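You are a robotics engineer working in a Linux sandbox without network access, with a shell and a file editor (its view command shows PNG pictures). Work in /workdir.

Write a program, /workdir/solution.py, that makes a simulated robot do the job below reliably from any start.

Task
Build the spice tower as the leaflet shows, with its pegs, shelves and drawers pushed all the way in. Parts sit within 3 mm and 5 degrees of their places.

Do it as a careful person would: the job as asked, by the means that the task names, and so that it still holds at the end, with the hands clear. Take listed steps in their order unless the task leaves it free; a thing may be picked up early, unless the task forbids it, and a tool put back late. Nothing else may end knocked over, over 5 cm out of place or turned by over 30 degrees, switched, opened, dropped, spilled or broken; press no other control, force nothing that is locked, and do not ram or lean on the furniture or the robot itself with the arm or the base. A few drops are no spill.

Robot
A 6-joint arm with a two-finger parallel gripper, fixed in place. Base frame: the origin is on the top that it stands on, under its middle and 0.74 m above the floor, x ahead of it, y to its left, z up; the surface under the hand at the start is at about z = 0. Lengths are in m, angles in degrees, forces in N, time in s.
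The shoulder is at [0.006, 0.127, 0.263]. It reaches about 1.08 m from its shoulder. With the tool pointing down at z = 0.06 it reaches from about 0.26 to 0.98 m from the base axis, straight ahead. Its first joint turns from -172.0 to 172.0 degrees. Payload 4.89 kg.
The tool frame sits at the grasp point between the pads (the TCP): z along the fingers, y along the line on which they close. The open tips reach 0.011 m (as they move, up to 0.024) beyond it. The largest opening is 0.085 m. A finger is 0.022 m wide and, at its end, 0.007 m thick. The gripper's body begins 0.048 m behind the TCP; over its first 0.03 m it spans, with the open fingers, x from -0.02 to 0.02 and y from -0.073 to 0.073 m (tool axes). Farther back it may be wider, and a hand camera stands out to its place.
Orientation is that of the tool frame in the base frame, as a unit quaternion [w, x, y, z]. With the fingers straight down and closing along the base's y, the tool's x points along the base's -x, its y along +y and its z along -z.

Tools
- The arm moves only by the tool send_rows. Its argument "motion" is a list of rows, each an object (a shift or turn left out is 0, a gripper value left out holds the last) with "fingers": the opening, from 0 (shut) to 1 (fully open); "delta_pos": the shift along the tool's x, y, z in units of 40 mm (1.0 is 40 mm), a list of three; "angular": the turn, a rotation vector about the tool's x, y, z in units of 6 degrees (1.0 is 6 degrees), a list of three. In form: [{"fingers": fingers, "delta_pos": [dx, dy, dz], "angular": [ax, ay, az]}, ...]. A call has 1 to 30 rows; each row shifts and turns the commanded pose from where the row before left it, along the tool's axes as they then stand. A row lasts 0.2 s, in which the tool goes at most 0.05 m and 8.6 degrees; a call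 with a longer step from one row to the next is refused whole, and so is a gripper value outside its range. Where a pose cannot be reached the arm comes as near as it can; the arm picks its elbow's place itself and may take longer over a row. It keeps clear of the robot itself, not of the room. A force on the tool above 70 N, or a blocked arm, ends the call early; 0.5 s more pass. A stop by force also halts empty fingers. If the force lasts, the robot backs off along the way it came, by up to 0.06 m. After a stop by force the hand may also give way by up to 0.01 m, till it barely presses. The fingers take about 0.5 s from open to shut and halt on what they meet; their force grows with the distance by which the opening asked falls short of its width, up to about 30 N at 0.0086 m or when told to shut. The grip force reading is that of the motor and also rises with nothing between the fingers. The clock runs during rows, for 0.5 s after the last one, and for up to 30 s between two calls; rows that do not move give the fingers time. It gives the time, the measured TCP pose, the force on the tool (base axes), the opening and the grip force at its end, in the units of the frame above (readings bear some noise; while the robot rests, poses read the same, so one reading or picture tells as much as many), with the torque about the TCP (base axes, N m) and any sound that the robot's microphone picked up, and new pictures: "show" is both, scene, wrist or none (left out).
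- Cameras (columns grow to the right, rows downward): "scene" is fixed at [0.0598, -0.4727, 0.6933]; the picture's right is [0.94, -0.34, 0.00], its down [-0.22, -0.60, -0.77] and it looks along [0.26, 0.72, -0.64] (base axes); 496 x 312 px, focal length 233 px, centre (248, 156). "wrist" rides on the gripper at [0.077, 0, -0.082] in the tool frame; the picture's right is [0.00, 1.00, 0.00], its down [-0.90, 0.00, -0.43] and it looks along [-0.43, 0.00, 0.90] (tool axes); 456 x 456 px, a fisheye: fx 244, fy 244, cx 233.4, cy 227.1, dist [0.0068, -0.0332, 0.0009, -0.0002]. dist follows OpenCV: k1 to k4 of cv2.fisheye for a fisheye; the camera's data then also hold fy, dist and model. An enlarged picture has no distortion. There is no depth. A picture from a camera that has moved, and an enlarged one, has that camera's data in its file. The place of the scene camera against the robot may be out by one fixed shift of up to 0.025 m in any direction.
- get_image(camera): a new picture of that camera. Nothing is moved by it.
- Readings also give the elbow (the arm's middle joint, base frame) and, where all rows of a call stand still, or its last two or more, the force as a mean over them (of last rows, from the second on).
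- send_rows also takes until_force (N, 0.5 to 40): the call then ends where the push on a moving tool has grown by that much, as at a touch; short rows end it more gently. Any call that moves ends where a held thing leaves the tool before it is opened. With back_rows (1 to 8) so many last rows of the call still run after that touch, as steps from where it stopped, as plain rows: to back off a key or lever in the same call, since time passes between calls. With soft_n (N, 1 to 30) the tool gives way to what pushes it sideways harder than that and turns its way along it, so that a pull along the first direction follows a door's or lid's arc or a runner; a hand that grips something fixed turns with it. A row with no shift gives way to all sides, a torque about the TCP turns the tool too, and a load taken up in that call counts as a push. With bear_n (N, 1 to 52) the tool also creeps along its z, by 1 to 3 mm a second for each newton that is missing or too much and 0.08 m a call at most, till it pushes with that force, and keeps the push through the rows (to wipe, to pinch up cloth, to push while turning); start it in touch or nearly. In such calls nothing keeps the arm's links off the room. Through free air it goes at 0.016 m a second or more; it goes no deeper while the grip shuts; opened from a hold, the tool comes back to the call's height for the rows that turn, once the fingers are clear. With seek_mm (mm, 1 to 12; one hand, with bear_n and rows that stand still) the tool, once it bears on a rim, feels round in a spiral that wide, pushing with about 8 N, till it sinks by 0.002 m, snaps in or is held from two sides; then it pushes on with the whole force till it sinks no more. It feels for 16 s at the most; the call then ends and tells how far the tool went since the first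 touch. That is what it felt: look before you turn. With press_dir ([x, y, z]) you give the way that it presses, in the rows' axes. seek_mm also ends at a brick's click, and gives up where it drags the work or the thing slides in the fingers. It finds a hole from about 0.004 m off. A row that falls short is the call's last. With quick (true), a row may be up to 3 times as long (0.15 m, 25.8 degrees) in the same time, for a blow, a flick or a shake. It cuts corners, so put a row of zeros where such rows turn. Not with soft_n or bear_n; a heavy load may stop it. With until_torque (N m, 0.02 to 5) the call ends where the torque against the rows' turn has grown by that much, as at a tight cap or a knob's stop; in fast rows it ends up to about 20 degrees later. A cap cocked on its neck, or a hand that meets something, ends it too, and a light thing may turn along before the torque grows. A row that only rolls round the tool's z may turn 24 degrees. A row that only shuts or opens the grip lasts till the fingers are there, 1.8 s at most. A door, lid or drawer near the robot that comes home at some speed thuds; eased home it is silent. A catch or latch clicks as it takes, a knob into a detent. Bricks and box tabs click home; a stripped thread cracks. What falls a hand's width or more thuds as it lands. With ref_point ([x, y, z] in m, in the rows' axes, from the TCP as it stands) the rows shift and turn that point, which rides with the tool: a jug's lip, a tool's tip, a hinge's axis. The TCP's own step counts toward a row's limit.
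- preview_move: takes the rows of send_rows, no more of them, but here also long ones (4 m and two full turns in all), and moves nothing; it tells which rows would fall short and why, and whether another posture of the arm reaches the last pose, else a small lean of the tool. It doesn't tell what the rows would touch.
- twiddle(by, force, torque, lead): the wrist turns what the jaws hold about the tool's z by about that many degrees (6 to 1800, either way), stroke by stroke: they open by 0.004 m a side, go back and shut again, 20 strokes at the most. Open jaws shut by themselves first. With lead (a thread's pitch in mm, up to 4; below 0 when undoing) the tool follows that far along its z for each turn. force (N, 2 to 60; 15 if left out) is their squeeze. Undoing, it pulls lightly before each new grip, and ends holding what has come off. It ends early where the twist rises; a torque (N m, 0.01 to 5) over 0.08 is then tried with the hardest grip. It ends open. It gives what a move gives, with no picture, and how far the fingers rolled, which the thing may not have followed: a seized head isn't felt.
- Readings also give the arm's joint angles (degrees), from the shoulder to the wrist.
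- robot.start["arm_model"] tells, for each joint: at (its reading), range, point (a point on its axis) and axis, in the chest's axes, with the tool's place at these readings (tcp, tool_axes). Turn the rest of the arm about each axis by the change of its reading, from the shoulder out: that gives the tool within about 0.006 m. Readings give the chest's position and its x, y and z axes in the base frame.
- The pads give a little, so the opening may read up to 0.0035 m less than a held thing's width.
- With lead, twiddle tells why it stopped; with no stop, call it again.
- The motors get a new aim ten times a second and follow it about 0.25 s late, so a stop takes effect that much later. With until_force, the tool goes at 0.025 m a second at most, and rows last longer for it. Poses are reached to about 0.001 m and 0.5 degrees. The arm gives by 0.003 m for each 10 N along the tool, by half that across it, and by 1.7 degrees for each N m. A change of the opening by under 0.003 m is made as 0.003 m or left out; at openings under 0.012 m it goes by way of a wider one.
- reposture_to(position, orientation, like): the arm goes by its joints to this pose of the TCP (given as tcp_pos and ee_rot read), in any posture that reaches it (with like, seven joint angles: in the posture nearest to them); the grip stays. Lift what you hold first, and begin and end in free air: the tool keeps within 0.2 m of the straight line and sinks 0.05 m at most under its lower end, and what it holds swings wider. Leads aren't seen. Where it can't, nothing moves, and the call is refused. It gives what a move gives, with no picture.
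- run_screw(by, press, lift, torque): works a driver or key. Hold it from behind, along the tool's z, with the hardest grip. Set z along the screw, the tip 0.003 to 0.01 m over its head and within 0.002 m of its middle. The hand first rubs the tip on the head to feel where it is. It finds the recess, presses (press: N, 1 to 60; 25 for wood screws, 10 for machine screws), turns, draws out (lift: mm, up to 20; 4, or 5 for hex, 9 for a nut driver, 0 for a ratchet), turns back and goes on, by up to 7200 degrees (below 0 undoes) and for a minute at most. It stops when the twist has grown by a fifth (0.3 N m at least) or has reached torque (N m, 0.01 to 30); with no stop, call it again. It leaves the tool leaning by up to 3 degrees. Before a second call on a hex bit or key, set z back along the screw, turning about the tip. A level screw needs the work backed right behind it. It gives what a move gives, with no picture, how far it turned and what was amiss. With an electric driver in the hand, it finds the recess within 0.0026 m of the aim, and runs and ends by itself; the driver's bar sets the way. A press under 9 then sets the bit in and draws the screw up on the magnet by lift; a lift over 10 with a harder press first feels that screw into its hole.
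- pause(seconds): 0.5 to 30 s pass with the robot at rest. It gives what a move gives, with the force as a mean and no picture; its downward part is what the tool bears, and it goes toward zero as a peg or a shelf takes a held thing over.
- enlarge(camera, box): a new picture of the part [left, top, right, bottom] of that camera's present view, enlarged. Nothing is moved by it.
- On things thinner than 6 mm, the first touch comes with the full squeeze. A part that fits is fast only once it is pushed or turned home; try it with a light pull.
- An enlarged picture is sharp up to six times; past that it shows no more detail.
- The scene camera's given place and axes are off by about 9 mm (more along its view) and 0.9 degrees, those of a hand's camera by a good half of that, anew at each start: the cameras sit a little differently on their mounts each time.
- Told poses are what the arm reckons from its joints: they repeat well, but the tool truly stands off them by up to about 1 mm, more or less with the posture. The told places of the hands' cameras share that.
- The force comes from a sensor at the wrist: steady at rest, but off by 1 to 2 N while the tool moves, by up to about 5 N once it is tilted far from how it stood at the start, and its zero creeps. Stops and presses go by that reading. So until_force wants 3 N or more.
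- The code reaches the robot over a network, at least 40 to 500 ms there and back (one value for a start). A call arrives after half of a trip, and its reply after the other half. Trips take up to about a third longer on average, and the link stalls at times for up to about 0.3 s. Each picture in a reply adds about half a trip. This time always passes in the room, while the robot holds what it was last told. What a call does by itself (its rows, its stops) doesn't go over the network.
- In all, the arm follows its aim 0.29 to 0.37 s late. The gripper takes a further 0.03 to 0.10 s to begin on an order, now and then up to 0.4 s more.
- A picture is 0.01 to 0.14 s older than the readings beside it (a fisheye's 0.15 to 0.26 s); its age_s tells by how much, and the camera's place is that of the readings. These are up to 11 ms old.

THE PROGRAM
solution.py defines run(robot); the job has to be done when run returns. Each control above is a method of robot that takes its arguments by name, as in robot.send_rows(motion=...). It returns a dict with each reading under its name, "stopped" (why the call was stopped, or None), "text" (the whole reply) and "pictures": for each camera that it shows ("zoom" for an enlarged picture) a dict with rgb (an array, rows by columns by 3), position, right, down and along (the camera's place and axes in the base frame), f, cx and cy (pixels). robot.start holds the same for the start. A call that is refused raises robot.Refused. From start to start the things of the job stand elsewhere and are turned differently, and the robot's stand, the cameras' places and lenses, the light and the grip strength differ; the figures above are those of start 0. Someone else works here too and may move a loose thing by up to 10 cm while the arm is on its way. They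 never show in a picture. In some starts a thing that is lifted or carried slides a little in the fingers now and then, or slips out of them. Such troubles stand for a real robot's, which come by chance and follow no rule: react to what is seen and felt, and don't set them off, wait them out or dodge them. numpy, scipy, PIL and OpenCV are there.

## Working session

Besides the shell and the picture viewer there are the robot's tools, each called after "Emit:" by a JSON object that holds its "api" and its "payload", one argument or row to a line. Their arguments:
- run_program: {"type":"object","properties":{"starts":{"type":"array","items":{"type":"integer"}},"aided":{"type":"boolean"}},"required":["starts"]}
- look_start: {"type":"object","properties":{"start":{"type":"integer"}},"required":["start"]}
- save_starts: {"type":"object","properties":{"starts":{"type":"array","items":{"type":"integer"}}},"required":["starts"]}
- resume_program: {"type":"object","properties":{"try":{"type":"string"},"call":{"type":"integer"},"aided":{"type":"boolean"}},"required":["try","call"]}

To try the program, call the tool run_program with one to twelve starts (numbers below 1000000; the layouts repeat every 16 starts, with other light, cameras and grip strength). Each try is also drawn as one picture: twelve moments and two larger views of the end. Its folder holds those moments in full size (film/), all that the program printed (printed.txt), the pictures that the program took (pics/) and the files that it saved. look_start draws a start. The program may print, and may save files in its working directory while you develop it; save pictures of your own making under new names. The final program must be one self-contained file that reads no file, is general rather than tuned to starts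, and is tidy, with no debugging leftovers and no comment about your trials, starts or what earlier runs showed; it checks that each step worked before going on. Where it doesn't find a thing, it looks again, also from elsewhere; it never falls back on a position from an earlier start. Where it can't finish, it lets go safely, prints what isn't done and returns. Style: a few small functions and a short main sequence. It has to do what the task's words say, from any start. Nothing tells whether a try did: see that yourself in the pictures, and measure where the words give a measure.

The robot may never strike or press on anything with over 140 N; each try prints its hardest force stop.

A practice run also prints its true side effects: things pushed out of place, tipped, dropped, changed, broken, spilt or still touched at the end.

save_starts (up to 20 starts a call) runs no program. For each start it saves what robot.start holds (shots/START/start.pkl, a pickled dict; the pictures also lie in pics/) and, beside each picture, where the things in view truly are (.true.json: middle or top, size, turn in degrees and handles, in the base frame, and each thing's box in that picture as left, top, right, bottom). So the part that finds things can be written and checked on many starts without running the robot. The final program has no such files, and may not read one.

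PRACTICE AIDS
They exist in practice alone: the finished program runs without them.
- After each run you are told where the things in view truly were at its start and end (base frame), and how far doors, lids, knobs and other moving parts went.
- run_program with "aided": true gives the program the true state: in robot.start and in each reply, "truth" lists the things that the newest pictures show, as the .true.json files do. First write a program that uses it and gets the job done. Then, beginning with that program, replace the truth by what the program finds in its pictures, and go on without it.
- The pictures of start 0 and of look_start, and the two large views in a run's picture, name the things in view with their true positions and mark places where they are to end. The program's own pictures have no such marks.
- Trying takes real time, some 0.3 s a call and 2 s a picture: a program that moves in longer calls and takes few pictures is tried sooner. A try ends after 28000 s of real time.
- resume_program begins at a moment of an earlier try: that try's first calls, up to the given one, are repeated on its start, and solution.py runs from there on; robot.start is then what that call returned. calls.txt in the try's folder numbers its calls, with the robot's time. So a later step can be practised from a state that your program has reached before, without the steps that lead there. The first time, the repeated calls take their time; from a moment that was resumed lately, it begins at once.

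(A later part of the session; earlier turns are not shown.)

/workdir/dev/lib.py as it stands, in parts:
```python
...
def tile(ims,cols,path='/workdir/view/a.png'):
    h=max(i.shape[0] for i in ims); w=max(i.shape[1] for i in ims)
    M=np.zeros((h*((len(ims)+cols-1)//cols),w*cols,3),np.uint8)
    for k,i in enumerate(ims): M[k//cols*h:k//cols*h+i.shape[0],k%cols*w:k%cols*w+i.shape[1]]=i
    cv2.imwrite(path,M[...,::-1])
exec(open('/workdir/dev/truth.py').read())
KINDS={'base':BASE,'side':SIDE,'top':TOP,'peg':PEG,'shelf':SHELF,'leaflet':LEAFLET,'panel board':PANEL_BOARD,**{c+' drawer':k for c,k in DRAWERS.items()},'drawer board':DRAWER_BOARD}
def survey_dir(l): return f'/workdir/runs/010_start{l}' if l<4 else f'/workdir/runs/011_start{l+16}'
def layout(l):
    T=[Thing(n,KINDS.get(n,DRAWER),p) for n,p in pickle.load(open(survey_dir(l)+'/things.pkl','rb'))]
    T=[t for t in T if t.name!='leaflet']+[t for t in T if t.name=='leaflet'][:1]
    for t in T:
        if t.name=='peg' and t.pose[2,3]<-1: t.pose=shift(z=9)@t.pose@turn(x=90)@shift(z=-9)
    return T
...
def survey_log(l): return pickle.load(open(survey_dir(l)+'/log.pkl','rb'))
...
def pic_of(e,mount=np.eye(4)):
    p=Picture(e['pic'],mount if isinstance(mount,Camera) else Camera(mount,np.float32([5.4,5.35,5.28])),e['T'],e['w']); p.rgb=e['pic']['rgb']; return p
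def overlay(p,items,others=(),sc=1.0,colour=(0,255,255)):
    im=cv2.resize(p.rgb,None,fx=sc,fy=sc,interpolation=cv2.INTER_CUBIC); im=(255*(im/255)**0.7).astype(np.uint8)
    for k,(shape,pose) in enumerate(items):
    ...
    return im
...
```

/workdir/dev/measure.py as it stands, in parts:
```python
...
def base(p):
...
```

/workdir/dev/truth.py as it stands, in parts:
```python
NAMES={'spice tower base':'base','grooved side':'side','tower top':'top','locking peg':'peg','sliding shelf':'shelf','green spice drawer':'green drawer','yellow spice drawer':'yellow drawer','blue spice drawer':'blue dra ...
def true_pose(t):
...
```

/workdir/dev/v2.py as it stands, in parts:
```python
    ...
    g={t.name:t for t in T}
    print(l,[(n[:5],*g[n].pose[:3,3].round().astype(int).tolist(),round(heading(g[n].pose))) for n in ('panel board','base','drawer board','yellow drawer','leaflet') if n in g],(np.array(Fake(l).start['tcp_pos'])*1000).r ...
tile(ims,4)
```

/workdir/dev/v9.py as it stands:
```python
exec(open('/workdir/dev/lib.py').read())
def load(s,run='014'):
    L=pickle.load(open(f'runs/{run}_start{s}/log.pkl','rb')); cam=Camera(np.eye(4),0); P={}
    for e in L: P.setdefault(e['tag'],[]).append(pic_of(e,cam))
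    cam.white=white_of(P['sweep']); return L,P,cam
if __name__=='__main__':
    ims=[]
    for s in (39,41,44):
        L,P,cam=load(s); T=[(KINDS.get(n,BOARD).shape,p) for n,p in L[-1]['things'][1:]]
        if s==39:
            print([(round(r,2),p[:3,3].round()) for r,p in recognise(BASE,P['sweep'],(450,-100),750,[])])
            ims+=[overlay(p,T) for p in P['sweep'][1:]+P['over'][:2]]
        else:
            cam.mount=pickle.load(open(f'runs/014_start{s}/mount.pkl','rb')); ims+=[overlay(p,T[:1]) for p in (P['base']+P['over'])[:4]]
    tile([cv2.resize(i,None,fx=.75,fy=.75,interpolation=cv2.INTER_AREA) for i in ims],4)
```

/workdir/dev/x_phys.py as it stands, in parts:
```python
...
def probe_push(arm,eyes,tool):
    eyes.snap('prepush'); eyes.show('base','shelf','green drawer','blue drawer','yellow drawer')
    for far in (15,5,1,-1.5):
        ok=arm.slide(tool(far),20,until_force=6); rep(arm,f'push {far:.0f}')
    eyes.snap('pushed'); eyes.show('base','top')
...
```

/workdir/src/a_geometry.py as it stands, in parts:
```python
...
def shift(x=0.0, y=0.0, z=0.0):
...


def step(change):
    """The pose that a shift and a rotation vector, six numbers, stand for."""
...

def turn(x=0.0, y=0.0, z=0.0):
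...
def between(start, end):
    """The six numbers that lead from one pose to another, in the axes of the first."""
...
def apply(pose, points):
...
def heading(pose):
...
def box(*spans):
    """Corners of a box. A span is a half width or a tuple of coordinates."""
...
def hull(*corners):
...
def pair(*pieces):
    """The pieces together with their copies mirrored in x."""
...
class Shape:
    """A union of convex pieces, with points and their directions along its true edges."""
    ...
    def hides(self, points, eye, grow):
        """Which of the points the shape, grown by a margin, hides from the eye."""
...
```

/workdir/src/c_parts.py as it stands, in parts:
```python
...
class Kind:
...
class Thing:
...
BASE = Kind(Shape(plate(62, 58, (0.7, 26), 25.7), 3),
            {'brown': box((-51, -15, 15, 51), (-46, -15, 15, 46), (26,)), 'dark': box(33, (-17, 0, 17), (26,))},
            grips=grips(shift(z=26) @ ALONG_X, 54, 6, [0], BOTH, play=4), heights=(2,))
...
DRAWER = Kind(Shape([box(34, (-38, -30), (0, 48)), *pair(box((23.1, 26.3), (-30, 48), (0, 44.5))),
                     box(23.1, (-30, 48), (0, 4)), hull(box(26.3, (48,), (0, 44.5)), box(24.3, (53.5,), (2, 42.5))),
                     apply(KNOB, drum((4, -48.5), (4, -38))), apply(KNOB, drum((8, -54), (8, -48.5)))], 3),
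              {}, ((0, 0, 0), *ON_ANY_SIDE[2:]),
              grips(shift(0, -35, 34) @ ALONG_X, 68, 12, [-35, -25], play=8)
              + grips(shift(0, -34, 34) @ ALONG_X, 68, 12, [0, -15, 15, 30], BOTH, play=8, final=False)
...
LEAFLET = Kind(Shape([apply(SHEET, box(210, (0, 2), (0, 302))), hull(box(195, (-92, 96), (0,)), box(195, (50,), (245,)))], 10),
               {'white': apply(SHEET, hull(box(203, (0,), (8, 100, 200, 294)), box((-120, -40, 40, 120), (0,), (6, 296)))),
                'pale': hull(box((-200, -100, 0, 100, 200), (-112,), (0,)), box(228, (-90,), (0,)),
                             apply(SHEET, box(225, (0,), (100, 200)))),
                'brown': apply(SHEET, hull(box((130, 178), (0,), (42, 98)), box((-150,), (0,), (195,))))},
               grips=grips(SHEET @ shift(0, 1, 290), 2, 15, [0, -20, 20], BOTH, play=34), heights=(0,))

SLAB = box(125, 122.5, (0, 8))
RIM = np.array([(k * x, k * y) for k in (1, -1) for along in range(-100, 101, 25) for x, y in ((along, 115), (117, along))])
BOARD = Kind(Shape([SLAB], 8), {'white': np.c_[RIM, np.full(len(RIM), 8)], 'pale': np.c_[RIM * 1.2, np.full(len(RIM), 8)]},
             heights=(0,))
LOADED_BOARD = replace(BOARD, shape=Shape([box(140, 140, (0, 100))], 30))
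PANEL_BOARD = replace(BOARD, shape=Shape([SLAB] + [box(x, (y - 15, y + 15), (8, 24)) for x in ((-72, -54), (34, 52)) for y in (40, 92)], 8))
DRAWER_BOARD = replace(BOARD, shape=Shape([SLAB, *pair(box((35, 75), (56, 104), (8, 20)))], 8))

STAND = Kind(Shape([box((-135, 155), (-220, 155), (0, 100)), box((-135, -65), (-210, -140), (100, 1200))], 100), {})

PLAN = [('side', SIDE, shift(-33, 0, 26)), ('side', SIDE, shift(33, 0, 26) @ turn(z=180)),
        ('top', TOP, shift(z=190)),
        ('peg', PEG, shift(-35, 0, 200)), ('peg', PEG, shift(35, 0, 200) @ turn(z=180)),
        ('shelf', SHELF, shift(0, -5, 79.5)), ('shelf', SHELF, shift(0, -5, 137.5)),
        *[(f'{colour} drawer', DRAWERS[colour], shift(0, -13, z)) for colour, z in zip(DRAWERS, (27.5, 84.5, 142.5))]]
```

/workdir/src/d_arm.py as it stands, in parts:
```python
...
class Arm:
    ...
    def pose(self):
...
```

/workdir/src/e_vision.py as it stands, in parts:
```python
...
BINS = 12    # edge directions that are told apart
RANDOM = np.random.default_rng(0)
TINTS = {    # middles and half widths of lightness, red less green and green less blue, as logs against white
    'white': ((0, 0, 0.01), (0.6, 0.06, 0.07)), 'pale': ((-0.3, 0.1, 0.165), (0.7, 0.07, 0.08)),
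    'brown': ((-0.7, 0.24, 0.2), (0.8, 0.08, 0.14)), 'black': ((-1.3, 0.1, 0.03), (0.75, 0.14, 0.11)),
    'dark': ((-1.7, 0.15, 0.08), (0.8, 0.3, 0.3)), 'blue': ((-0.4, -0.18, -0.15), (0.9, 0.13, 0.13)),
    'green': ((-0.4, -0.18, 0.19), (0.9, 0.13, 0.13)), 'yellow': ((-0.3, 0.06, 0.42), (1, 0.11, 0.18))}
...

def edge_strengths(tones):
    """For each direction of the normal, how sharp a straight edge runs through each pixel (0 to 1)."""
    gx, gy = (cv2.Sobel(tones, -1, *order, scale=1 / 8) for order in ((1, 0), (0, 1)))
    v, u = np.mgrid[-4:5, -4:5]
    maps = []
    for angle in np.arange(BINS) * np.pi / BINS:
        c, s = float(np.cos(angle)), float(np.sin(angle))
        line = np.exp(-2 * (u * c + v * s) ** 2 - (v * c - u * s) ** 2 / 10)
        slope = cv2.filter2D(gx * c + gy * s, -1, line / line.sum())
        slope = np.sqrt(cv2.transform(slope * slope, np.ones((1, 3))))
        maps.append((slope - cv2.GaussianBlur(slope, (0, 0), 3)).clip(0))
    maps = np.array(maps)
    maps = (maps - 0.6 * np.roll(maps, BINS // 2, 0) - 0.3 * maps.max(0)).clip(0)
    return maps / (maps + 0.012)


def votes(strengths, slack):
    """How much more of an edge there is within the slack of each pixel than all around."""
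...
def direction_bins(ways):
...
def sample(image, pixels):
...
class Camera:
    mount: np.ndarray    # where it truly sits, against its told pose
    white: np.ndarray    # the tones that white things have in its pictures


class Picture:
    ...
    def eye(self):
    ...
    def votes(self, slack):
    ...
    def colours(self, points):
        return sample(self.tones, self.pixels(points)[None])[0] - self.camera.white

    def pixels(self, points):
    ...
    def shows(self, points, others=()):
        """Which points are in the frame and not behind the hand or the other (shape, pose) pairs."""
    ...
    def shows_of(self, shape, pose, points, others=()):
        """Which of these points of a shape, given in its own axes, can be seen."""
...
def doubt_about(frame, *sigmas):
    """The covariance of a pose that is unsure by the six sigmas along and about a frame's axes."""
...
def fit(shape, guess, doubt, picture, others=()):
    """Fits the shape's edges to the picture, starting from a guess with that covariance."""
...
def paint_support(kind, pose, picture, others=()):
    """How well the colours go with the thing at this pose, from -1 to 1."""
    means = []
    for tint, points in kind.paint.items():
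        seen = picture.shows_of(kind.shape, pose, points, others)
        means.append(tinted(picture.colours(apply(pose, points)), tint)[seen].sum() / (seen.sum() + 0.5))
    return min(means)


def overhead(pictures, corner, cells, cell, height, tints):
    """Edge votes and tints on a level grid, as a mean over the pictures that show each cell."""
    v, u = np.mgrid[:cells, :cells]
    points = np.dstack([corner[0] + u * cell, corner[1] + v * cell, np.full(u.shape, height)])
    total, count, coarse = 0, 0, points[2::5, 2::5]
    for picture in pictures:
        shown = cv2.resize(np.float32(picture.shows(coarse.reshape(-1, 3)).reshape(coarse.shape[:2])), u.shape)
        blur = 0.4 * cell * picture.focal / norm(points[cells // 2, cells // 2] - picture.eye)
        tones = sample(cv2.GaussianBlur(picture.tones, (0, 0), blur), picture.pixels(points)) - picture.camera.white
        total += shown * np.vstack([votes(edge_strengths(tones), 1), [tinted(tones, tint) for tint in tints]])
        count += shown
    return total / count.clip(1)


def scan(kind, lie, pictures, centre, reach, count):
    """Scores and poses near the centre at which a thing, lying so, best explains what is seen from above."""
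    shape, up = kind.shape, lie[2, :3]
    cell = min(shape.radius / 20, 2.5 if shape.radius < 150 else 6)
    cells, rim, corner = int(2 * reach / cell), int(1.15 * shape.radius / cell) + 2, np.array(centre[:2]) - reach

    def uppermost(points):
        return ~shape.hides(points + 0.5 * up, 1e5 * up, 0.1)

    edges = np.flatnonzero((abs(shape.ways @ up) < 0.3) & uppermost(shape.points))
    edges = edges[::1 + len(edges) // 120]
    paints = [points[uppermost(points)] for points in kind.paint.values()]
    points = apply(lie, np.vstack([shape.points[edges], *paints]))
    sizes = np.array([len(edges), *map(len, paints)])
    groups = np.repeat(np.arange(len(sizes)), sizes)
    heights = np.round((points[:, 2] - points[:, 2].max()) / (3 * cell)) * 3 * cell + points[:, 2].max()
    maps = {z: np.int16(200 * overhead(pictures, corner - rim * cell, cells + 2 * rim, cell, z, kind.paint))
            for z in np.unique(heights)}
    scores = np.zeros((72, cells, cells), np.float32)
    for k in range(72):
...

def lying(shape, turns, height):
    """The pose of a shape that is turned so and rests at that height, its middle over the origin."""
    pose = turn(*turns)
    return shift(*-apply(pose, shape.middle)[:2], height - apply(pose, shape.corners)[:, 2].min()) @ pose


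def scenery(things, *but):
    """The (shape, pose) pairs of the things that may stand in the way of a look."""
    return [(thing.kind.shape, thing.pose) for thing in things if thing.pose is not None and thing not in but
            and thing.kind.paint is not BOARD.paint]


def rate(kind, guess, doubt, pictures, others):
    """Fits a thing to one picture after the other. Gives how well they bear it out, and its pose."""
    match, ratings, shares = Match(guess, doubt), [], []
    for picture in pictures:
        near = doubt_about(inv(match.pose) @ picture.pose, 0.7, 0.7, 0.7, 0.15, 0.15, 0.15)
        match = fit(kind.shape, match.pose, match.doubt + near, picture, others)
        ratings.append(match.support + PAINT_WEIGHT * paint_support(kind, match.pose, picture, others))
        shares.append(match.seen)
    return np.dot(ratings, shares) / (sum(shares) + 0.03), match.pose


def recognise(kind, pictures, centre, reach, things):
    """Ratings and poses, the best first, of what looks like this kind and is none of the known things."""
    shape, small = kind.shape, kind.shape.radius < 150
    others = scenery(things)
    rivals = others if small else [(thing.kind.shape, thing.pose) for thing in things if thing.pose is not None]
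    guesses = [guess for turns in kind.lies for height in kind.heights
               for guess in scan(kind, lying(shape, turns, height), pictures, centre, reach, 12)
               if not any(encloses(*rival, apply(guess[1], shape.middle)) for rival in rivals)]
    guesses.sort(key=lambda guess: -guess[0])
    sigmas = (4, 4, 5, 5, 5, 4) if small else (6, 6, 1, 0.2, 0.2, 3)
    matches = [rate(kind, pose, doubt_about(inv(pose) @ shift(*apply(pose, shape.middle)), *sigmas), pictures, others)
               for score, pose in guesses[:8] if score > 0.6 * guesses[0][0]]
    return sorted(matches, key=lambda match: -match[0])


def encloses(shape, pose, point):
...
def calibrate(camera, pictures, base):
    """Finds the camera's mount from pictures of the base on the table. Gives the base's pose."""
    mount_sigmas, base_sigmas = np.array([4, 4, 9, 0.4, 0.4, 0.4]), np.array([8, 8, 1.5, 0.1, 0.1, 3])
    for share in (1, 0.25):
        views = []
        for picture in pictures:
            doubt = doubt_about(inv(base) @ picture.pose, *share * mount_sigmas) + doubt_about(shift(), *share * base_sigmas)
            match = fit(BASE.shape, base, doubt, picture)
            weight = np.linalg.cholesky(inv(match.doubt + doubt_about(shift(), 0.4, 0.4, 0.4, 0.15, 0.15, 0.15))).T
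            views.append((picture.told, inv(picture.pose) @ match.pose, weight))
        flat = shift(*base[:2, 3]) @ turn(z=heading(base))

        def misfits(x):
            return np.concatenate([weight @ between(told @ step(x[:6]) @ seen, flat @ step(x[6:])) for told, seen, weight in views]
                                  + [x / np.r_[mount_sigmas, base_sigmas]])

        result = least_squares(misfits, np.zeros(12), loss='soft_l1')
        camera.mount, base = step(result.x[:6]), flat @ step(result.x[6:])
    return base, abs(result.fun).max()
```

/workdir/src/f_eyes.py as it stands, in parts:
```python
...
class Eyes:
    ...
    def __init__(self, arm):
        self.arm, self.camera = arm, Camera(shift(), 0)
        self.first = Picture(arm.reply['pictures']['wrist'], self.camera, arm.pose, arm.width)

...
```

```bash
cd /workdir; python3 - <<'E'
p='/workdir/src/e_vision.py'; s=open(p).read()
a=s.index("TINTS = {"); b=s.index("def edge_strengths")
s=s[:a]+'''TINTS = {    # middles and half widths of lightness, warmth and redness, all from the logs of the colours
    'white': ((5.35, 0.09, -0.03), (0.65, 0.11, 0.06)), 'pale': ((5.1, 0.37, -0.085), (0.7, 0.13, 0.06)),
    'brown': ((4.7, 0.53, 0.01), (0.8, 0.24, 0.075)), 'black': ((4.1, 0.22, 0.03), (0.75, 0.18, 0.12)),
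    'blue': ((5.0, -0.27, -0.06), (0.9, 0.2, 0.12)), 'green': ((5.0, 0.1, -0.42), (0.9, 0.2, 0.23)),
    'yellow': ((5.1, 0.6, -0.4), (1.0, 0.24, 0.22))}
LIGHTS = np.array([(0, -0.13, -0.02), (0, -0.02, 0), (0, 0.08, 0.015)])    # cool, plain and warm
PAINT_WEIGHT = 0.4


def hues(tones):
    return tones @ np.float32([[1 / 3, 1, 1], [1 / 3, 0, -2], [1 / 3, -1, 1]])


def tinted(tones, tint):
    """How well the tones go with the tint under each of the lights, from -1 to 1."""
    middle, widths = np.float32(TINTS[tint])
    return np.array([3.5 - 3 * norm((hues(tones) - middle - light) / widths, axis=-1) for light in np.float32(LIGHTS)]).clip(-1, 1)


'''+s[b:]
s=s.replace('''    mount: np.ndarray    # where it truly sits, against its told pose
    white: np.ndarray    # the tones that white things have in its pictures
''','''    mount: np.ndarray    # where it truly sits, against its told pose
''')
s=s.replace("self.pixels(points)[None])[0] - self.camera.white","self.pixels(points)[None])[0]")
a=s.index("    means = []\n"); b=s.index("def lying")
s=s[:a]+'''    means = []
    for tint, points in kind.paint.items():
        seen = picture.shows_of(kind.shape, pose, points, others)
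        means.append(tinted(picture.colours(apply(pose, points)), tint) @ seen / (seen.sum() + 0.5))
    return np.min(means, axis=0).max()


def overhead(pictures, corner, cells, cell, height, tints, others):
    """Edge votes, and the fit of each tint, on a level grid, as means over the pictures that show a cell."""
    v, u = np.mgrid[:cells, :cells]
    points = np.dstack([corner[0] + u * cell, corner[1] + v * cell, np.full(u.shape, height)])
    total, count, coarse = 0, 0, points[2::5, 2::5]
    for picture in pictures:
        shown = cv2.resize(np.float32(picture.shows(coarse.reshape(-1, 3), others).reshape(coarse.shape[:2])), u.shape)
        blur = 0.4 * cell * picture.focal / norm(points[cells // 2, cells // 2] - picture.eye)
        tones = sample(cv2.GaussianBlur(picture.tones, (0, 0), blur), picture.pixels(points))
        total += shown * np.vstack([votes(edge_strengths(tones), 1), *[tinted(tones, tint) for tint in tints]])
        count += shown
    return np.split(np.int16(200 * total / count.clip(1)), BINS + len(LIGHTS) * np.arange(len(tints)))


def scan(kind, lie, pictures, centre, reach, others):
    """Scores and poses near the centre at which a thing, lying so, best explains what is seen from above."""
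    shape, up = kind.shape, lie[2, :3]
    cell = min(shape.radius / 20, 2.5 if shape.radius < 150 else 6)
    cells, rim, corner = int(2 * reach / cell), int(1.15 * shape.radius / cell) + 2, np.array(centre[:2]) - reach

    def uppermost(points):
        return ~shape.hides(points + 0.5 * up, 1e5 * up, 0.1)

    edges = np.flatnonzero((abs(shape.ways @ up) < 0.3) & uppermost(shape.points))
    edges = edges[::1 + len(edges) // 120]
    groups = [apply(lie, shape.points[edges])] + [apply(lie, points[uppermost(points)]) for points in kind.paint.values()]
    top = groups[0][:, 2].max()

    @lru_cache(maxsize=None)
    def maps(level):
        return overhead(pictures, corner - rim * cell, cells + 2 * rim, cell, top - 3 * cell * level, kind.paint, others)

    def mean(group, yaw, layers):
        total = 0
        for (u, v, z), layer in zip(apply(turn(z=yaw), groups[group]) / cell, layers):
            u, v = round(u) + rim, round(v) + rim
            total += maps(round((top / cell - z) / 3))[group][layer, v:v + cells, u:u + cells]
        return total / np.float32(200 * len(groups[group]))

    scores = np.zeros((72, cells, cells), np.float32)
    for k in range(72):
        paints = [mean(group, 5 * k, itertools.repeat(slice(None))) for group in range(1, len(groups))]
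        scores[k] = mean(0, 5 * k, direction_bins(shape.ways[edges] @ (turn(z=5 * k) @ lie)[:3, :3].T))
        scores[k] += PAINT_WEIGHT * np.min(paints, axis=0).max(0)
    for _ in range(16):
        k, v, u = np.unravel_index(scores.argmax(), scores.shape)
        yield scores[k, v, u], shift(*corner + cell * np.array([u, v])) @ turn(z=5 * k) @ lie
        scores[np.arange(k - 5, k + 6) % 72, max(v - 8, 0):v + 9, max(u - 8, 0):u + 9] = -1


'''+s[b:]
s=s.replace("pictures, centre, reach, 12)","pictures, centre, reach, tall)")
s=s.replace("    others = scenery(things)\n","    others = scenery(things)\n    tall = [other for other in others if other[0].radius > 150]\n")
s=s.replace("for share in (1, 0.25):","for share in (1, 0.5, 0.25):")
open(p,'w').write(s)
p='/workdir/src/c_parts.py'; s=open(p).read()
s=s.replace(", 'dark': box(33, (-17, 0, 17), (26,))}","}")
open(p,'w').write(s)
p='/workdir/src/f_eyes.py'; s=open(p).read()
s=s.replace("Camera(shift(), 0)","Camera(shift())")
open(p,'w').write(s)
p='/workdir/dev/lib.py'; s=open(p).read()
s=s.replace("Camera(mount,np.float32([5.4,5.35,5.28]))","Camera(mount)")
s+='''
def load(s,run='014'):
    L=pickle.load(open(f'/workdir/runs/{run}_start{s}/log.pkl','rb')); cam=Camera(np.eye(4)); P={}
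    for e in L: P.setdefault(e['tag'],[]).append(pic_of(e,cam))
    return L,P,cam
def middles(s,run='014'):
    "true middles by name from all the truths in the log"
    d={}
    for e in pickle.load(open(f'/workdir/runs/{run}_start{s}/log.pkl','rb')):
        for t in e['truth'] or []:
            n=NAMES.get(t['name']); c=np.array(t['centre'])*1000
            if n and not any(norm(c-x[0])<15 for x in d.get(n,[])): d.setdefault(n,[]).append((c,t))
    return d
'''
open(p,'w').write(s)
E
cat > dev/v5.py <<'E'
exec(open('/workdir/dev/lib.py').read())
def show(res,kind,tr,n=3):
    out=[]; seen=[]
    for r,q in res:
        m=apply(q,kind.shape.middle)
        if any(norm(m-x)<25 for x in seen): continue
        seen.append(m); d=min(norm((m-x)[:2]) for x in tr); out.append(f"{r:.2f}"+(f'*{d:.0f}' if d<30 else ''))
    return ' '.join(out[:n])
for s in (32,33,37,39,41,43,44,46):
    L,P,cam=load(s); g={t.name:t for t in layout(s%16)}; t0=time.time(); T=[]; out=[]
    res=recognise(BASE,P['sweep'],(450,-100),750,T); out.append('base '+show(res,BASE,[g['base'].middle])); T.append(Thing('base',BASE,res[0][1]))
    res=recognise(LEAFLET,P['over'],T[0].middle,520,T); out.append('leaf '+show(res,LEAFLET,[g['leaflet'].middle])); T.append(Thing('l',LEAFLET,res[0][1]))
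    for k in range(3):
        res=recognise(BOARD,P['over'],T[0].middle,520,T); out.append('board '+show(res,BOARD,[g['panel board'].middle,g['drawer board'].middle],1))
        if res: T.append(Thing('b',BOARD,res[0][1]))
    b,mis=calibrate(cam,P['base'],T[0].pose)
    print(s,*out,round(mis,1),between(np.eye(4),cam.mount),round(time.time()-t0),sep=' | ')
    pickle.dump(cam.mount,open(f'runs/014_start{s}/mount.pkl','wb'))
E
python3 dev/v5.py
```

```text
32 | base 0.76*6 0.49 0.47 | leaf 0.79*4 | board 0.51*1 | board 0.47*4 | board 0.47*4 | 2.0 | [ -0.45   8.19 -10.28   0.24  -0.07  -0.05] | 11
33 | base 0.71*9 0.47 0.45 | leaf 0.48*8 0.04 | board 0.51*8 | board 0.47*8 | board 0.19 | 1.3 | [4.26 0.15 6.08 0.04 0.15 0.04] | 8
37 | base 0.75*5 0.53 0.50 | leaf 0.72*5 0.22 | board 0.65*4 | board 0.40*5 | board  | 1.0 | [-1.97  3.76 -1.28 -0.23 -0.04  0.02] | 9
39 | base 0.73*8 0.43 0.38 | leaf 0.31*10 -0.03 | board 0.40 | board 0.31*5 | board  | 1.6 | [ -3.93   3.32 -14.2   -0.02  -0.35  -0.2 ] | 9
41 | base 0.74*4 0.60 0.54 | leaf 0.80*2 | board 0.63*2 | board 0.55*2 | board  | 2.6 | [-4.05  5.06  2.47  1.02  0.11  0.26] | 10
43 | base 0.75*5 0.47 0.44 | leaf 0.66*4 0.28 | board 0.54*3 | board 0.50*4 | board  | 1.3 | [ 0.66 -3.14 -2.3   0.17 -0.05 -0.08] | 11
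44 | base 0.79*1 0.56 0.53 | leaf 0.63*2 | board 0.57*0 | board 0.42*1 | board -0.00 | 0.5 | [ 0.19  1.92  1.53 -0.    0.1   0.13] | 7
46 | base 0.73*4 0.59 0.47 | leaf 0.77*4 | board 0.52*2 | board 0.50*4 | board 0.46 | 3.8 | [-1.26  9.57 -3.22  1.53 -0.8  -0.61] | 10
```

```bash
cd /workdir; cat > dev/v6.py <<'E'
exec(open('/workdir/dev/lib.py').read())
ims=[]
for s in (39,46):
    L,P,cam=load(s); g={t.name:t for t in layout(s%16)}; T=[g['base'],g['leaflet']]
    for k in range(3):
        res=recognise(BOARD,P['over'],T[0].middle,520,T)
        if res: T.append(Thing('b',BOARD,res[0][1])); print(s,round(res[0][0],2),res[0][1][:3,3],heading(res[0][1]))
    p=P['over'][1]; ims.append(overlay(p,[(t.kind.shape,t.pose) for t in T]))
    for n in ('panel board','drawer board','leaflet'):
        k=LEAFLET if n=='leaflet' else BOARD
        for p in P['over'][1:2]: print(n,{t:np.median(hues(p.colours(apply(g[n].pose,pts))),0) for t,pts in k.paint.items()},paint_support(k,g[n].pose,p))
b=g['base'].pose@step([3,-2,0,0,0,1])
for p in P['base']:
    ms=[fit(BASE.shape,b,doubt_about(inv(b)@p.pose,4,4,9,.4,.4,.4)+doubt_about(shift(),8,8,1.5,.1,.1,3),p) for _ in range(8)]
    print([round(m.support,2) for m in ms]); m=min(ms,key=lambda m:m.support); ims.append(overlay(p,[(BASE.shape,m.pose)]))
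tile([cv2.resize(i,None,fx=.9,fy=.9,interpolation=cv2.INTER_AREA) for i in ims],3)
E
python3 dev/v6.py
```

```text
39 0.39 [ 730.24 -348.77   -2.9 ] -98.82782200870393
39 0.32 [ 196.84 -470.91    0.5 ] 175.92550888836377
panel board {'white': array([ 4.98,  0.14, -0.06], dtype=float32), 'pale': array([ 5.07,  0.24, -0.11], dtype=float32)} -0.23024517216094553
drawer board {'white': array([ 5.33,  0.03, -0.06], dtype=float32), 'pale': array([ 5.18,  0.18, -0.1 ], dtype=float32)} 0.1415081416090874
leaflet {'white': array([ 5.4 , -0.01, -0.05], dtype=float32), 'pale': array([ 5.04,  0.2 , -0.11], dtype=float32), 'brown': array([ 4.55,  0.49, -0.  ], dtype=float32)} 0.6666666666666666
46 0.52 [ 158.52 -478.69   -2.87] 0.3295597380716903
46 0.5 [ 679.39 -451.68   -3.82] -5.48857734294642
46 0.39 [579.68 -52.01  -0.19] 174.8388058613394
panel board {'white': array([ 5.29,  0.13, -0.05], dtype=float32), 'pale': array([ 5.1 ,  0.38, -0.09], dtype=float32)} 0.26169110650885596
drawer board {'white': array([ 5.5 ,  0.11, -0.06], dtype=float32), 'pale': array([ 5.3 ,  0.31, -0.1 ], dtype=float32)} 0.25656010353401915
leaflet {'white': array([ 5.49,  0.07, -0.04], dtype=float32), 'pale': array([ 5.22,  0.36, -0.1 ], dtype=float32), 'brown': array([4.61, 0.6 , 0.  ], dtype=float32)} 0.7744845435732887
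[np.float64(0.46), np.float64(0.46), np.float64(0.46), np.float64(0.46), np.float64(0.46), np.float64(0.46), np.float64(0.46), np.float64(0.46)]
[np.float64(0.46), np.float64(0.46), np.float64(0.46), np.float64(0.46), np.float64(0.47), np.float64(0.47), np.float64(0.46), np.float64(0.46)]
[np.float64(0.43), np.float64(0.43), np.float64(0.43), np.float64(0.43), np.float64(0.43), np.float64(0.43), np.float64(0.43), np.float64(0.43)]
[np.float64(0.47), np.float64(0.47), np.float64(0.47), np.float64(0.47), np.float64(0.47), np.float64(0.47), np.float64(0.47), np.float64(0.47)]
```

View /workdir/view/a.png

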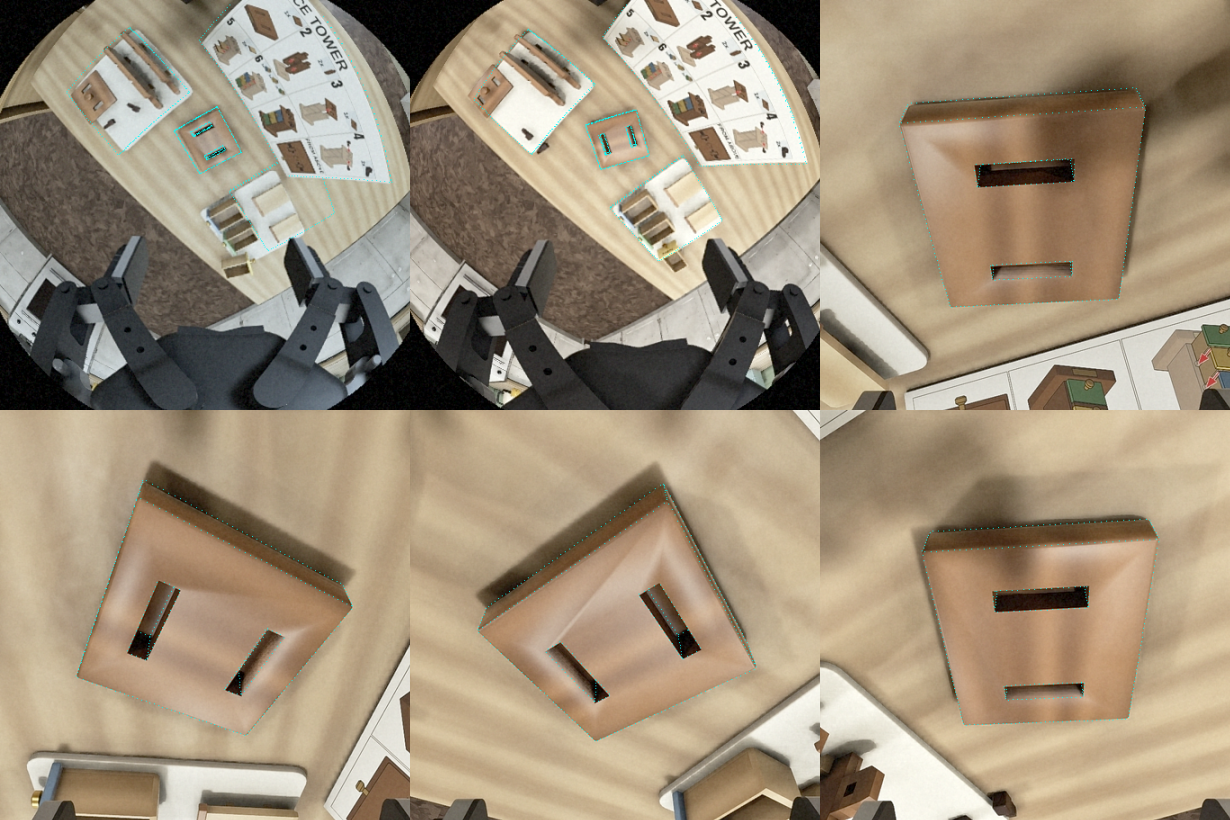

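```bash
cd /workdir; python3 - <<'E'
p='/workdir/src/e_vision.py'; s=open(p).read()
s=s.replace("""        views = []
        for picture in pictures:
            doubt = doubt_about(inv(base) @ picture.pose, *share * mount_sigmas) + doubt_about(shift(), *share * base_sigmas)
            match = fit(BASE.shape, base, doubt, picture)
""","""        views, flat = [], shift(*base[:2, 3]) @ turn(z=heading(base))
        for picture in pictures:
            doubt = doubt_about(inv(flat) @ picture.pose, *share * mount_sigmas) + doubt_about(shift(), *share * base_sigmas)
            match = fit(BASE.shape, flat, doubt, picture)
""").replace("""        flat = shift(*base[:2, 3]) @ turn(z=heading(base))

        def""","""
        def""")
open(p,'w').write(s)
E
cat >> dev/lib.py <<'E'
def show(res,kind,tr,n=3):
    out=[]; seen=[]
    for r,q in res:
        m=apply(q,kind.shape.middle)
        if any(norm(m-x)<25 for x in seen): continue
        seen.append(m); d=min(norm(m-x) for x in tr); out.append(f"{r*100:.0f}"+(f'*{d:.0f}' if d<25 else ''))
    return ' '.join(out[:n])
E
cat > dev/v10.py <<'E'
exec(open('/workdir/dev/lib.py').read())
cv2.setNumThreads(1)
for s in map(int,sys.argv[2:]):
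    L,P,cam=load(s); g={t.name:t for t in layout(s%16)}; t0=time.time(); T=[g['base'],g['leaflet']]; out=[]; tr=middles(s)
    if sys.argv[1]=='over':
        for n in ('side','blue drawer','green drawer','shelf'):
            k=replace(KINDS[n],lies=KINDS[n].lies[:1])
            out.append(n[:5]+' '+show(recognise(k,P['over'],T[0].middle,480,T),k,[c for c,_ in tr[n]],4))
    else:
        b,mis=calibrate(cam,P['base'],g['base'].pose@step([4,-4,0,0,0,2])); pickle.dump(cam.mount,open(f'runs/014_start{s}/mount.pkl','wb')); out.append(f'{mis:.1f}')
        for board,names in (('panel board',('side','top','peg')),('drawer board',('shelf','blue drawer','green drawer','yellow drawer'))):
            Q=[p for p in P['board'] if norm(p.pixels(g[board].middle[None])[0]-228)<100]
            for n in names:
                k=KINDS[n]; res=recognise(k,Q,g[board].middle,240,T) if Q else []
                out.append(n[:5]+' '+show(res,k,[c for c,_ in tr[n]],3))
                for r,q in res:
                    if sum(t.name==n for t in T)<len(tr[n]) and not any(encloses(t.kind.shape,t.pose,apply(q,k.shape.middle)) for t in T): T.append(Thing(n,k,q))
    print(s,*out,round(time.time()-t0),sep=' | ',flush=True)
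E
(python3 dev/v10.py over 32 33 37 39; python3 dev/v10.py wide 32 33 37 39) > /tmp/a.txt & (python3 dev/v10.py over 41 43 44 46;python3 dev/v10.py wide 41 43 44 46) > /tmp/b.txt; wait; cat /tmp/a.txt /tmp/b.txt
```

```text
32 | side 73 65 56 36 | blue  17 16*9 13 -13 | green 58*18 -11 | shelf 75*22 73*20 44 38 | 10
33 | side 40 36 35 22 | blue  32 26 24 24 | green 50*4 | shelf 55*5 33 27 25 | 11
37 | side 36 29 29 27 | blue  44*16 | green 53*11 7 | shelf 73*8 72*10 50 31 | 9
39 | side 32 28 27*15 27 | blue  48*7 36 36 31 | green 59 22*14 18 10 | shelf 40 32 29 24 | 12
32 | 1.6 | side 71*2 67*2 | top 82*2 44 43 | peg 58 45*9 40 | shelf 74*2 62*2 36 | blue  58*4 -0 | green 51*5 10 | yello 71*6 36 17*25 | 19
33 | 1.4 | side 63*1 17 14 | top 60*3 48 43 | peg 79*1 59 58 | shelf 65*2 41 35 | blue  47*5 -10 | green 65*8 -4 | yello 37*15 11 | 18
37 | 1.0 | side 63*2 33 29 | top 73*5 35 | peg 75*1 49 | shelf 71*2 66*1 33 | blue  55*3 | green 48*4 | yello 60*2 40 21 | 19
39 | 1.6 | side 61*1 49*1 | top 79*2 | peg 82*5 80*2 31 | shelf  | blue   | green  | yello  | 9
41 | side 60*4 27 23 7 | blue  39*2 | green 45*3 | shelf 77*4 77*3 23 14 | 14
43 | side 45 45 39 38 | blue  39*3 | green 36*2 | shelf 79*6 76*7 30 21 | 10
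44 | side 46 45 40 36 | blue  10*8 | green 47*6 -10 | shelf 78*1 75*2 29 22 | 12
46 | side 58*7 42 37 3 | blue  60*11 | green 51*10 | shelf 76*5 69*5 38 13 | 11
41 | 1.2 | side 76*3 60 57 | top 86*3 50 45 | peg 84*2 72*4 47 | shelf 66*2 64*3 42 | blue  59*5 | green 62*3 -6 | yello 51*3 | 16
43 | 1.7 | side 66*2 55 50 | top 68*3 44 | peg 82*3 81*4 59 | shelf 69*2 67*1 47 | blue  66*4 7 | green 53*3 | yello 62*4 29 13 | 22
44 | 0.5 | side 47 44 29 | top 60*13 46 41 | peg 85*12 64 | shelf 72*3 68*2 48 | blue  32*3 -13 | green 67*4 | yello 63*6 19 16 | 14
46 | 1.4 | side 70*2 64*2 | top 80*2 47 45 | peg 81*1 77*2 60 | shelf 57*2 56*2 13 | blue  63*3 | green 60*2 | yello 49*8 | 15
```

```bash
cd /workdir; python3 - <<'E'
p='/workdir/src/c_parts.py'; s=open(p).read()
a=s.index("SLAB = "); b=s.index("STAND = ")
s=s[:a]+'''SLAB = box(125, 122.5, (0, 8))
RACK = [SLAB] + [box(x, (y - 15, y + 15), (8, 24)) for x in ((-72, -54), (34, 52)) for y in (40, 92)]
TRAY = [SLAB, *pair(box((35, 75), (56, 104), (8, 20)))]
BOARDS = {'panel board': Kind(Shape(RACK, 8), {}), 'drawer board': Kind(Shape(TRAY, 8), {})}
PACKED_BOARDS = {
    'panel board': Kind(Shape([SLAB] + [box((-91, 73), (y - 6, y + 6), (8, 94)) for y in (40, 92)], 8),
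                        {'white': hull(box(117, (-110, -80, -50, -20, 10, 66, 115), (8,)), box((-80, -40, 0, 40, 80), (-115, 0, 115), (8,))),
                         'brown': box((-80, -50, -20, 10, 40, 65), (40, 92), (94,))}, heights=(0,)),
    'drawer board': Kind(Shape([SLAB, *pair(box((24, 86), (27, 119), (20, 28)))], 8),
                         {'white': hull(box(105, (20, 50, 80, 110), (8,)), box((0,), (30, 60, 90, 115), (8,)), box((50, 80, 115), (-115, -60, 0), (8,))),
                          'pale': box((-72, -38, 38, 72), (50, 80, 108), (28,)), 'brown': box((-72, -55, -38, 38, 55, 72), (31,), (28,))},
                         heights=(0,))}

'''+s[b:]
open(p,'w').write(s)
p='/workdir/src/e_vision.py'; s=open(p).read()
s=s.replace("""and thing not in but
            and thing.kind.paint is not BOARD.paint]""","""and thing not in but
            and thing.name not in BOARDS]""")
open(p,'w').write(s)
p='/workdir/dev/lib.py'; s=open(p).read()
s=s.replace("'panel board':PANEL_BOARD,","**BOARDS,").replace(",'drawer board':DRAWER_BOARD","")
open(p,'w').write(s)
E
cat > dev/v5.py <<'E'
exec(open('/workdir/dev/lib.py').read())
cv2.setNumThreads(1)
sets=[(s,s%16,load(s)[1]['over']) for s in (32,33,37,39,41,43,44,46)]+[(l,l,[pic_of(e) for e in survey_log(l)[1:4]]) for l in (0,2,3,4,6,7,10,15)]
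for s,l,P in sets[int(sys.argv[1])::2]:
    g={t.name:t for t in layout(l)}; t0=time.time(); T=[g['base'],g['leaflet']]; out=[]
    for n,k in PACKED_BOARDS.items():
        res=recognise(k,P,T[0].middle,520,T); out.append(n[:5]+' '+show(res,k,[apply(g[n].pose,k.shape.middle)])+f' yaw {between(g[n].pose,res[0][1])[5]:.0f}')
    print(s,*out,round(time.time()-t0),sep=' | ')
E
python3 dev/v5.py 0 > /tmp/a.txt & python3 dev/v5.py 1 > /tmp/b.txt; wait; cat /tmp/a.txt /tmp/b.txt
```

```text
32 | panel 50*6 yaw -0 | drawe 68*11 yaw -1 | 1
37 | panel 60*4 yaw 1 | drawe 58*6 22 yaw -1 | 1
41 | panel 60*2 yaw 0 | drawe 64*3 yaw 1 | 1
44 | panel 47*1 43 8 yaw 0 | drawe 76*1 yaw 0 | 2
0 | panel 49*7 yaw -0 | drawe 38*7 yaw -0 | 1
3 | panel 51*6 yaw 0 | drawe 55*6 yaw 1 | 1
6 | panel 51*11 yaw 0 | drawe 58*11 yaw -0 | 1
10 | panel 56*9 yaw -0 | drawe 64*6 yaw -0 | 1
33 | panel 33*12 yaw 1 | drawe 39*5 9 yaw 0 | 1
39 | panel 15*5 yaw -0 | drawe 23 20 5 yaw -169 | 1
43 | panel 52*5 14 yaw 0 | drawe 73*4 yaw -1 | 1
46 | panel 51*4 yaw 0 | drawe 57*6 yaw 0 | 1
2 | panel 58*9 yaw -0 | drawe 51*7 16 yaw -0 | 1
4 | panel 52*11 11 yaw -0 | drawe 67*10 yaw 1 | 1
7 | panel 56*11 yaw 0 | drawe 55*5 yaw -1 | 1
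15 | panel 28*14 yaw 1 | drawe 45*14 6 -4 yaw 2 | 2
```

```bash
cd /workdir; python3 - <<'E'
p='/workdir/src/e_vision.py'; s=open(p).read()
s=s.replace('''    mount: np.ndarray    # where it truly sits, against its told pose
''','''    mount: np.ndarray    # where it truly sits, against its told pose
    sigmas: tuple = MOUNT_SIGMAS    # how far that may be off in one picture
''')
s=s.replace("PAINT_WEIGHT = 0.4\n","PAINT_WEIGHT = 0.4\nMOUNT_SIGMAS, ARM_SIGMAS = (4, 4, 9, 0.5, 0.5, 0.5), (0.7, 0.7, 0.7, 0.15, 0.15, 0.15)\n")
s=s.replace("picture.pose, 0.7, 0.7, 0.7, 0.15, 0.15, 0.15)","picture.pose, *picture.camera.sigmas)")
s=s.replace("np.array([4, 4, 9, 0.4, 0.4, 0.4])","np.array(MOUNT_SIGMAS)")
s=s.replace("    return base, abs(result.fun).max()","    camera.sigmas = ARM_SIGMAS\n    return base, abs(result.fun).max()")
open(p,'w').write(s)
E
python3 dev/v5.py 0 > /tmp/a.txt & python3 dev/v5.py 1 > /tmp/b.txt; wait; cat /tmp/a.txt /tmp/b.txt
cat > dev/v6.py <<'E'
exec(open('/workdir/dev/lib.py').read())
L,P,cam=load(39); g={t.name:t for t in layout(7)}; ims=[]; k=PACKED_BOARDS['drawer board']
cam.mount=pickle.load(open('runs/014_start39/mount.pkl','rb'))
for p in P['over']:
    q=g['drawer board'].pose
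    print({t:(np.median(hues(p.colours(apply(q,pts))),0),tinted(p.colours(apply(q,pts)),t).mean(1)) for t,pts in k.paint.items()},fit(k.shape,q,np.eye(6)*.5,p).support)
    u,v=p.pixels(q[None,:3,3])[0].astype(int); ims.append(cv2.resize(p.rgb[max(v-90,0):v+90,max(u-90,0):u+90],None,fx=2,fy=2))
tile(ims,3)
E
python3 dev/v6.py
```

```text
32 | panel 53*13 yaw -0 | drawe 70*16 yaw -1 | 1
37 | panel 60*5 yaw 0 | drawe 58*6 22 yaw -0 | 1
41 | panel 62*3 yaw 0 | drawe 65*3 yaw 1 | 1
44 | panel 47*1 32 8 yaw 0 | drawe 77*3 yaw 0 | 2
0 | panel 49*10 yaw -0 | drawe 41 yaw 1 | 1
3 | panel 51*6 yaw 0 | drawe 54*6 yaw 1 | 1
6 | panel 52*11 yaw 0 | drawe 59*14 yaw -0 | 1
10 | panel 53*9 yaw -0 | drawe 65*6 yaw -0 | 1
33 | panel 52*11 yaw 1 | drawe 48*8 21 yaw 0 | 2
39 | panel 51*14 yaw -0 | drawe 34 33 25 yaw -172 | 2
43 | panel 51*6 14 yaw -0 | drawe 73*6 yaw -1 | 2
46 | panel 51*7 yaw 0 | drawe 57*6 yaw 0 | 2
2 | panel 58*14 yaw -0 | drawe 55*18 18 yaw -0 | 2
4 | panel 52*11 21 yaw -0 | drawe 70*10 yaw 1 | 2
7 | panel 55*11 yaw -0 | drawe 59*15 yaw -1 | 1
15 | panel 64*9 yaw 1 | drawe 46*15 7 3 yaw 1 | 2
{'white': (array([ 5.43, -0.04, -0.05], dtype=float32), array([ 0.71,  0.21, -1.  ], dtype=float32)), 'pale': (array([ 5.34,  0.11, -0.09], dtype=float32), array([ 0.26, -1.  , -1.  ], dtype=float32)), 'brown': (array([ 5.21,  0.15, -0.06], dtype=float32), array([-0.73, -1.  , -1.  ], dtype=float32))} 0.3924355668985439
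{'white': (array([ 5.45, -0.03, -0.05], dtype=float32), array([ 0.62,  0.26, -1.  ], dtype=float32)), 'pale': (array([ 5.36,  0.12, -0.09], dtype=float32), array([ 0.41, -1.  , -1.  ], dtype=float32)), 'brown': (array([ 5.19,  0.18, -0.06], dtype=float32), array([-0.48, -1.  , -1.  ], dtype=float32))} 0.42228709136487597
{'white': (array([ 5.45, -0.03, -0.05], dtype=float32), array([ 0.71,  0.38, -0.95], dtype=float32)), 'pale': (array([ 5.34,  0.14, -0.11], dtype=float32), array([ 0.67, -1.  , -1.  ], dtype=float32)), 'brown': (array([ 5.13,  0.25, -0.08], dtype=float32), array([-0.05, -1.  , -1.  ], dtype=float32))} 0.43835693004219417
```

View /workdir/view/a.png

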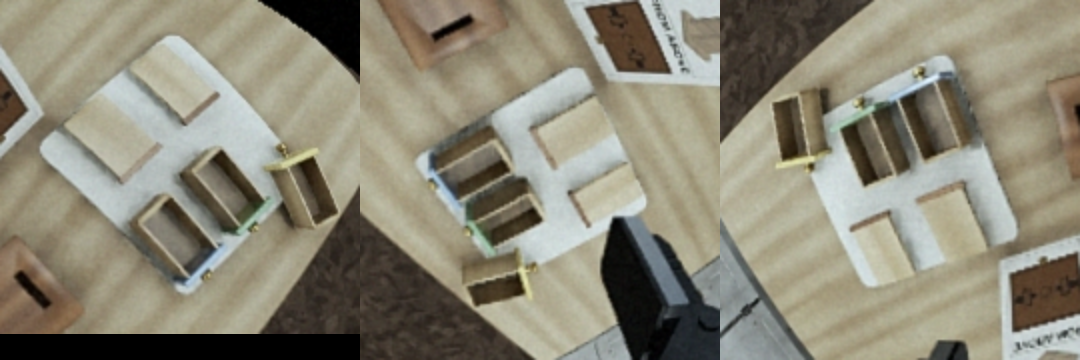

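```bash
cd /workdir; python3 - <<'E'
p='/workdir/src/e_vision.py'; s=open(p).read()
s=s.replace("""LIGHTS = np.array([(0, -0.13, -0.02), (0, -0.02, 0), (0, 0.08, 0.015)])    # cool, plain and warm
""","""LIGHTS = [(0.62, -0.09), (1, -0.1), (1, -0.01), (1, 0.08)]    # gain and cast of the warmth: glaring, cool, plain, warm
""")
s=s.replace("""    return np.array([3.5 - 3 * norm((hues(tones) - middle - light) / widths, axis=-1) for light in np.float32(LIGHTS)]).clip(-1, 1)""",
"""    seen, lit = hues(tones), [middle * (1, gain, 1) + (0.4 * (1 - gain), cast, 0.2 * cast) for gain, cast in LIGHTS]
    return np.array([3.5 - 3 * norm((seen - np.float32(hue)) / widths, axis=-1) for hue in lit]).clip(-1, 1)""")
open(p,'w').write(s)
p='/workdir/src/c_parts.py'; s=open(p).read()
s=s.replace("""Shape([SLAB, *pair(box((24, 86), (27, 119), (20, 28)))], 8),""","""Shape([SLAB, *pair(box((24, 86), (27, 119), (20, 28)))]
                               + [piece + (x, -63, 8) for piece in DRAWER.shape.pieces[:5] for x in (-89, -1)], 8),""")
s=s.replace(""", 'brown': box((-72, -55, -38, 38, 55, 72), (31,), (28,))},""","},")
open(p,'w').write(s)
E
python3 dev/v5.py 0 > /tmp/a.txt & python3 dev/v5.py 1 > /tmp/b.txt; wait; cat /tmp/a.txt /tmp/b.txt
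```

```text
32 | panel 53*13 yaw -0 | drawe 73*18 yaw -1 | 2
37 | panel 60*5 yaw 0 | drawe 65*7 yaw -1 | 2
41 | panel 63*3 yaw 0 | drawe 74*4 yaw 0 | 2
44 | panel 47*1 30 8 yaw 0 | drawe 71*6 yaw 0 | 2
0 | panel 49*10 yaw -0 | drawe 57*16 yaw -1 | 2
3 | panel 52*6 yaw 0 | drawe 65*6 yaw 0 | 2
6 | panel 53*11 yaw 0 | drawe 72*17 yaw -0 | 2
10 | panel 53*9 yaw -0 | drawe 62*12 yaw -0 | 2
33 | panel 51*11 yaw 1 | drawe 67*6 yaw -0 | 2
39 | panel 54*14 yaw -0 | drawe 69*22 yaw -1 | 2
43 | panel 51*6 17 yaw -0 | drawe 71*7 yaw -1 | 2
46 | panel 52*7 yaw 0 | drawe 65*8 yaw 0 | 2
2 | panel 58*13 yaw -0 | drawe 66*20 yaw -0 | 2
4 | panel 52*11 22 yaw -0 | drawe 71*10 yaw 0 | 2
7 | panel 55*11 yaw -0 | drawe 62*16 yaw -1 | 3
15 | panel 65*9 yaw 1 | drawe 61*14 yaw 1 | 2
```

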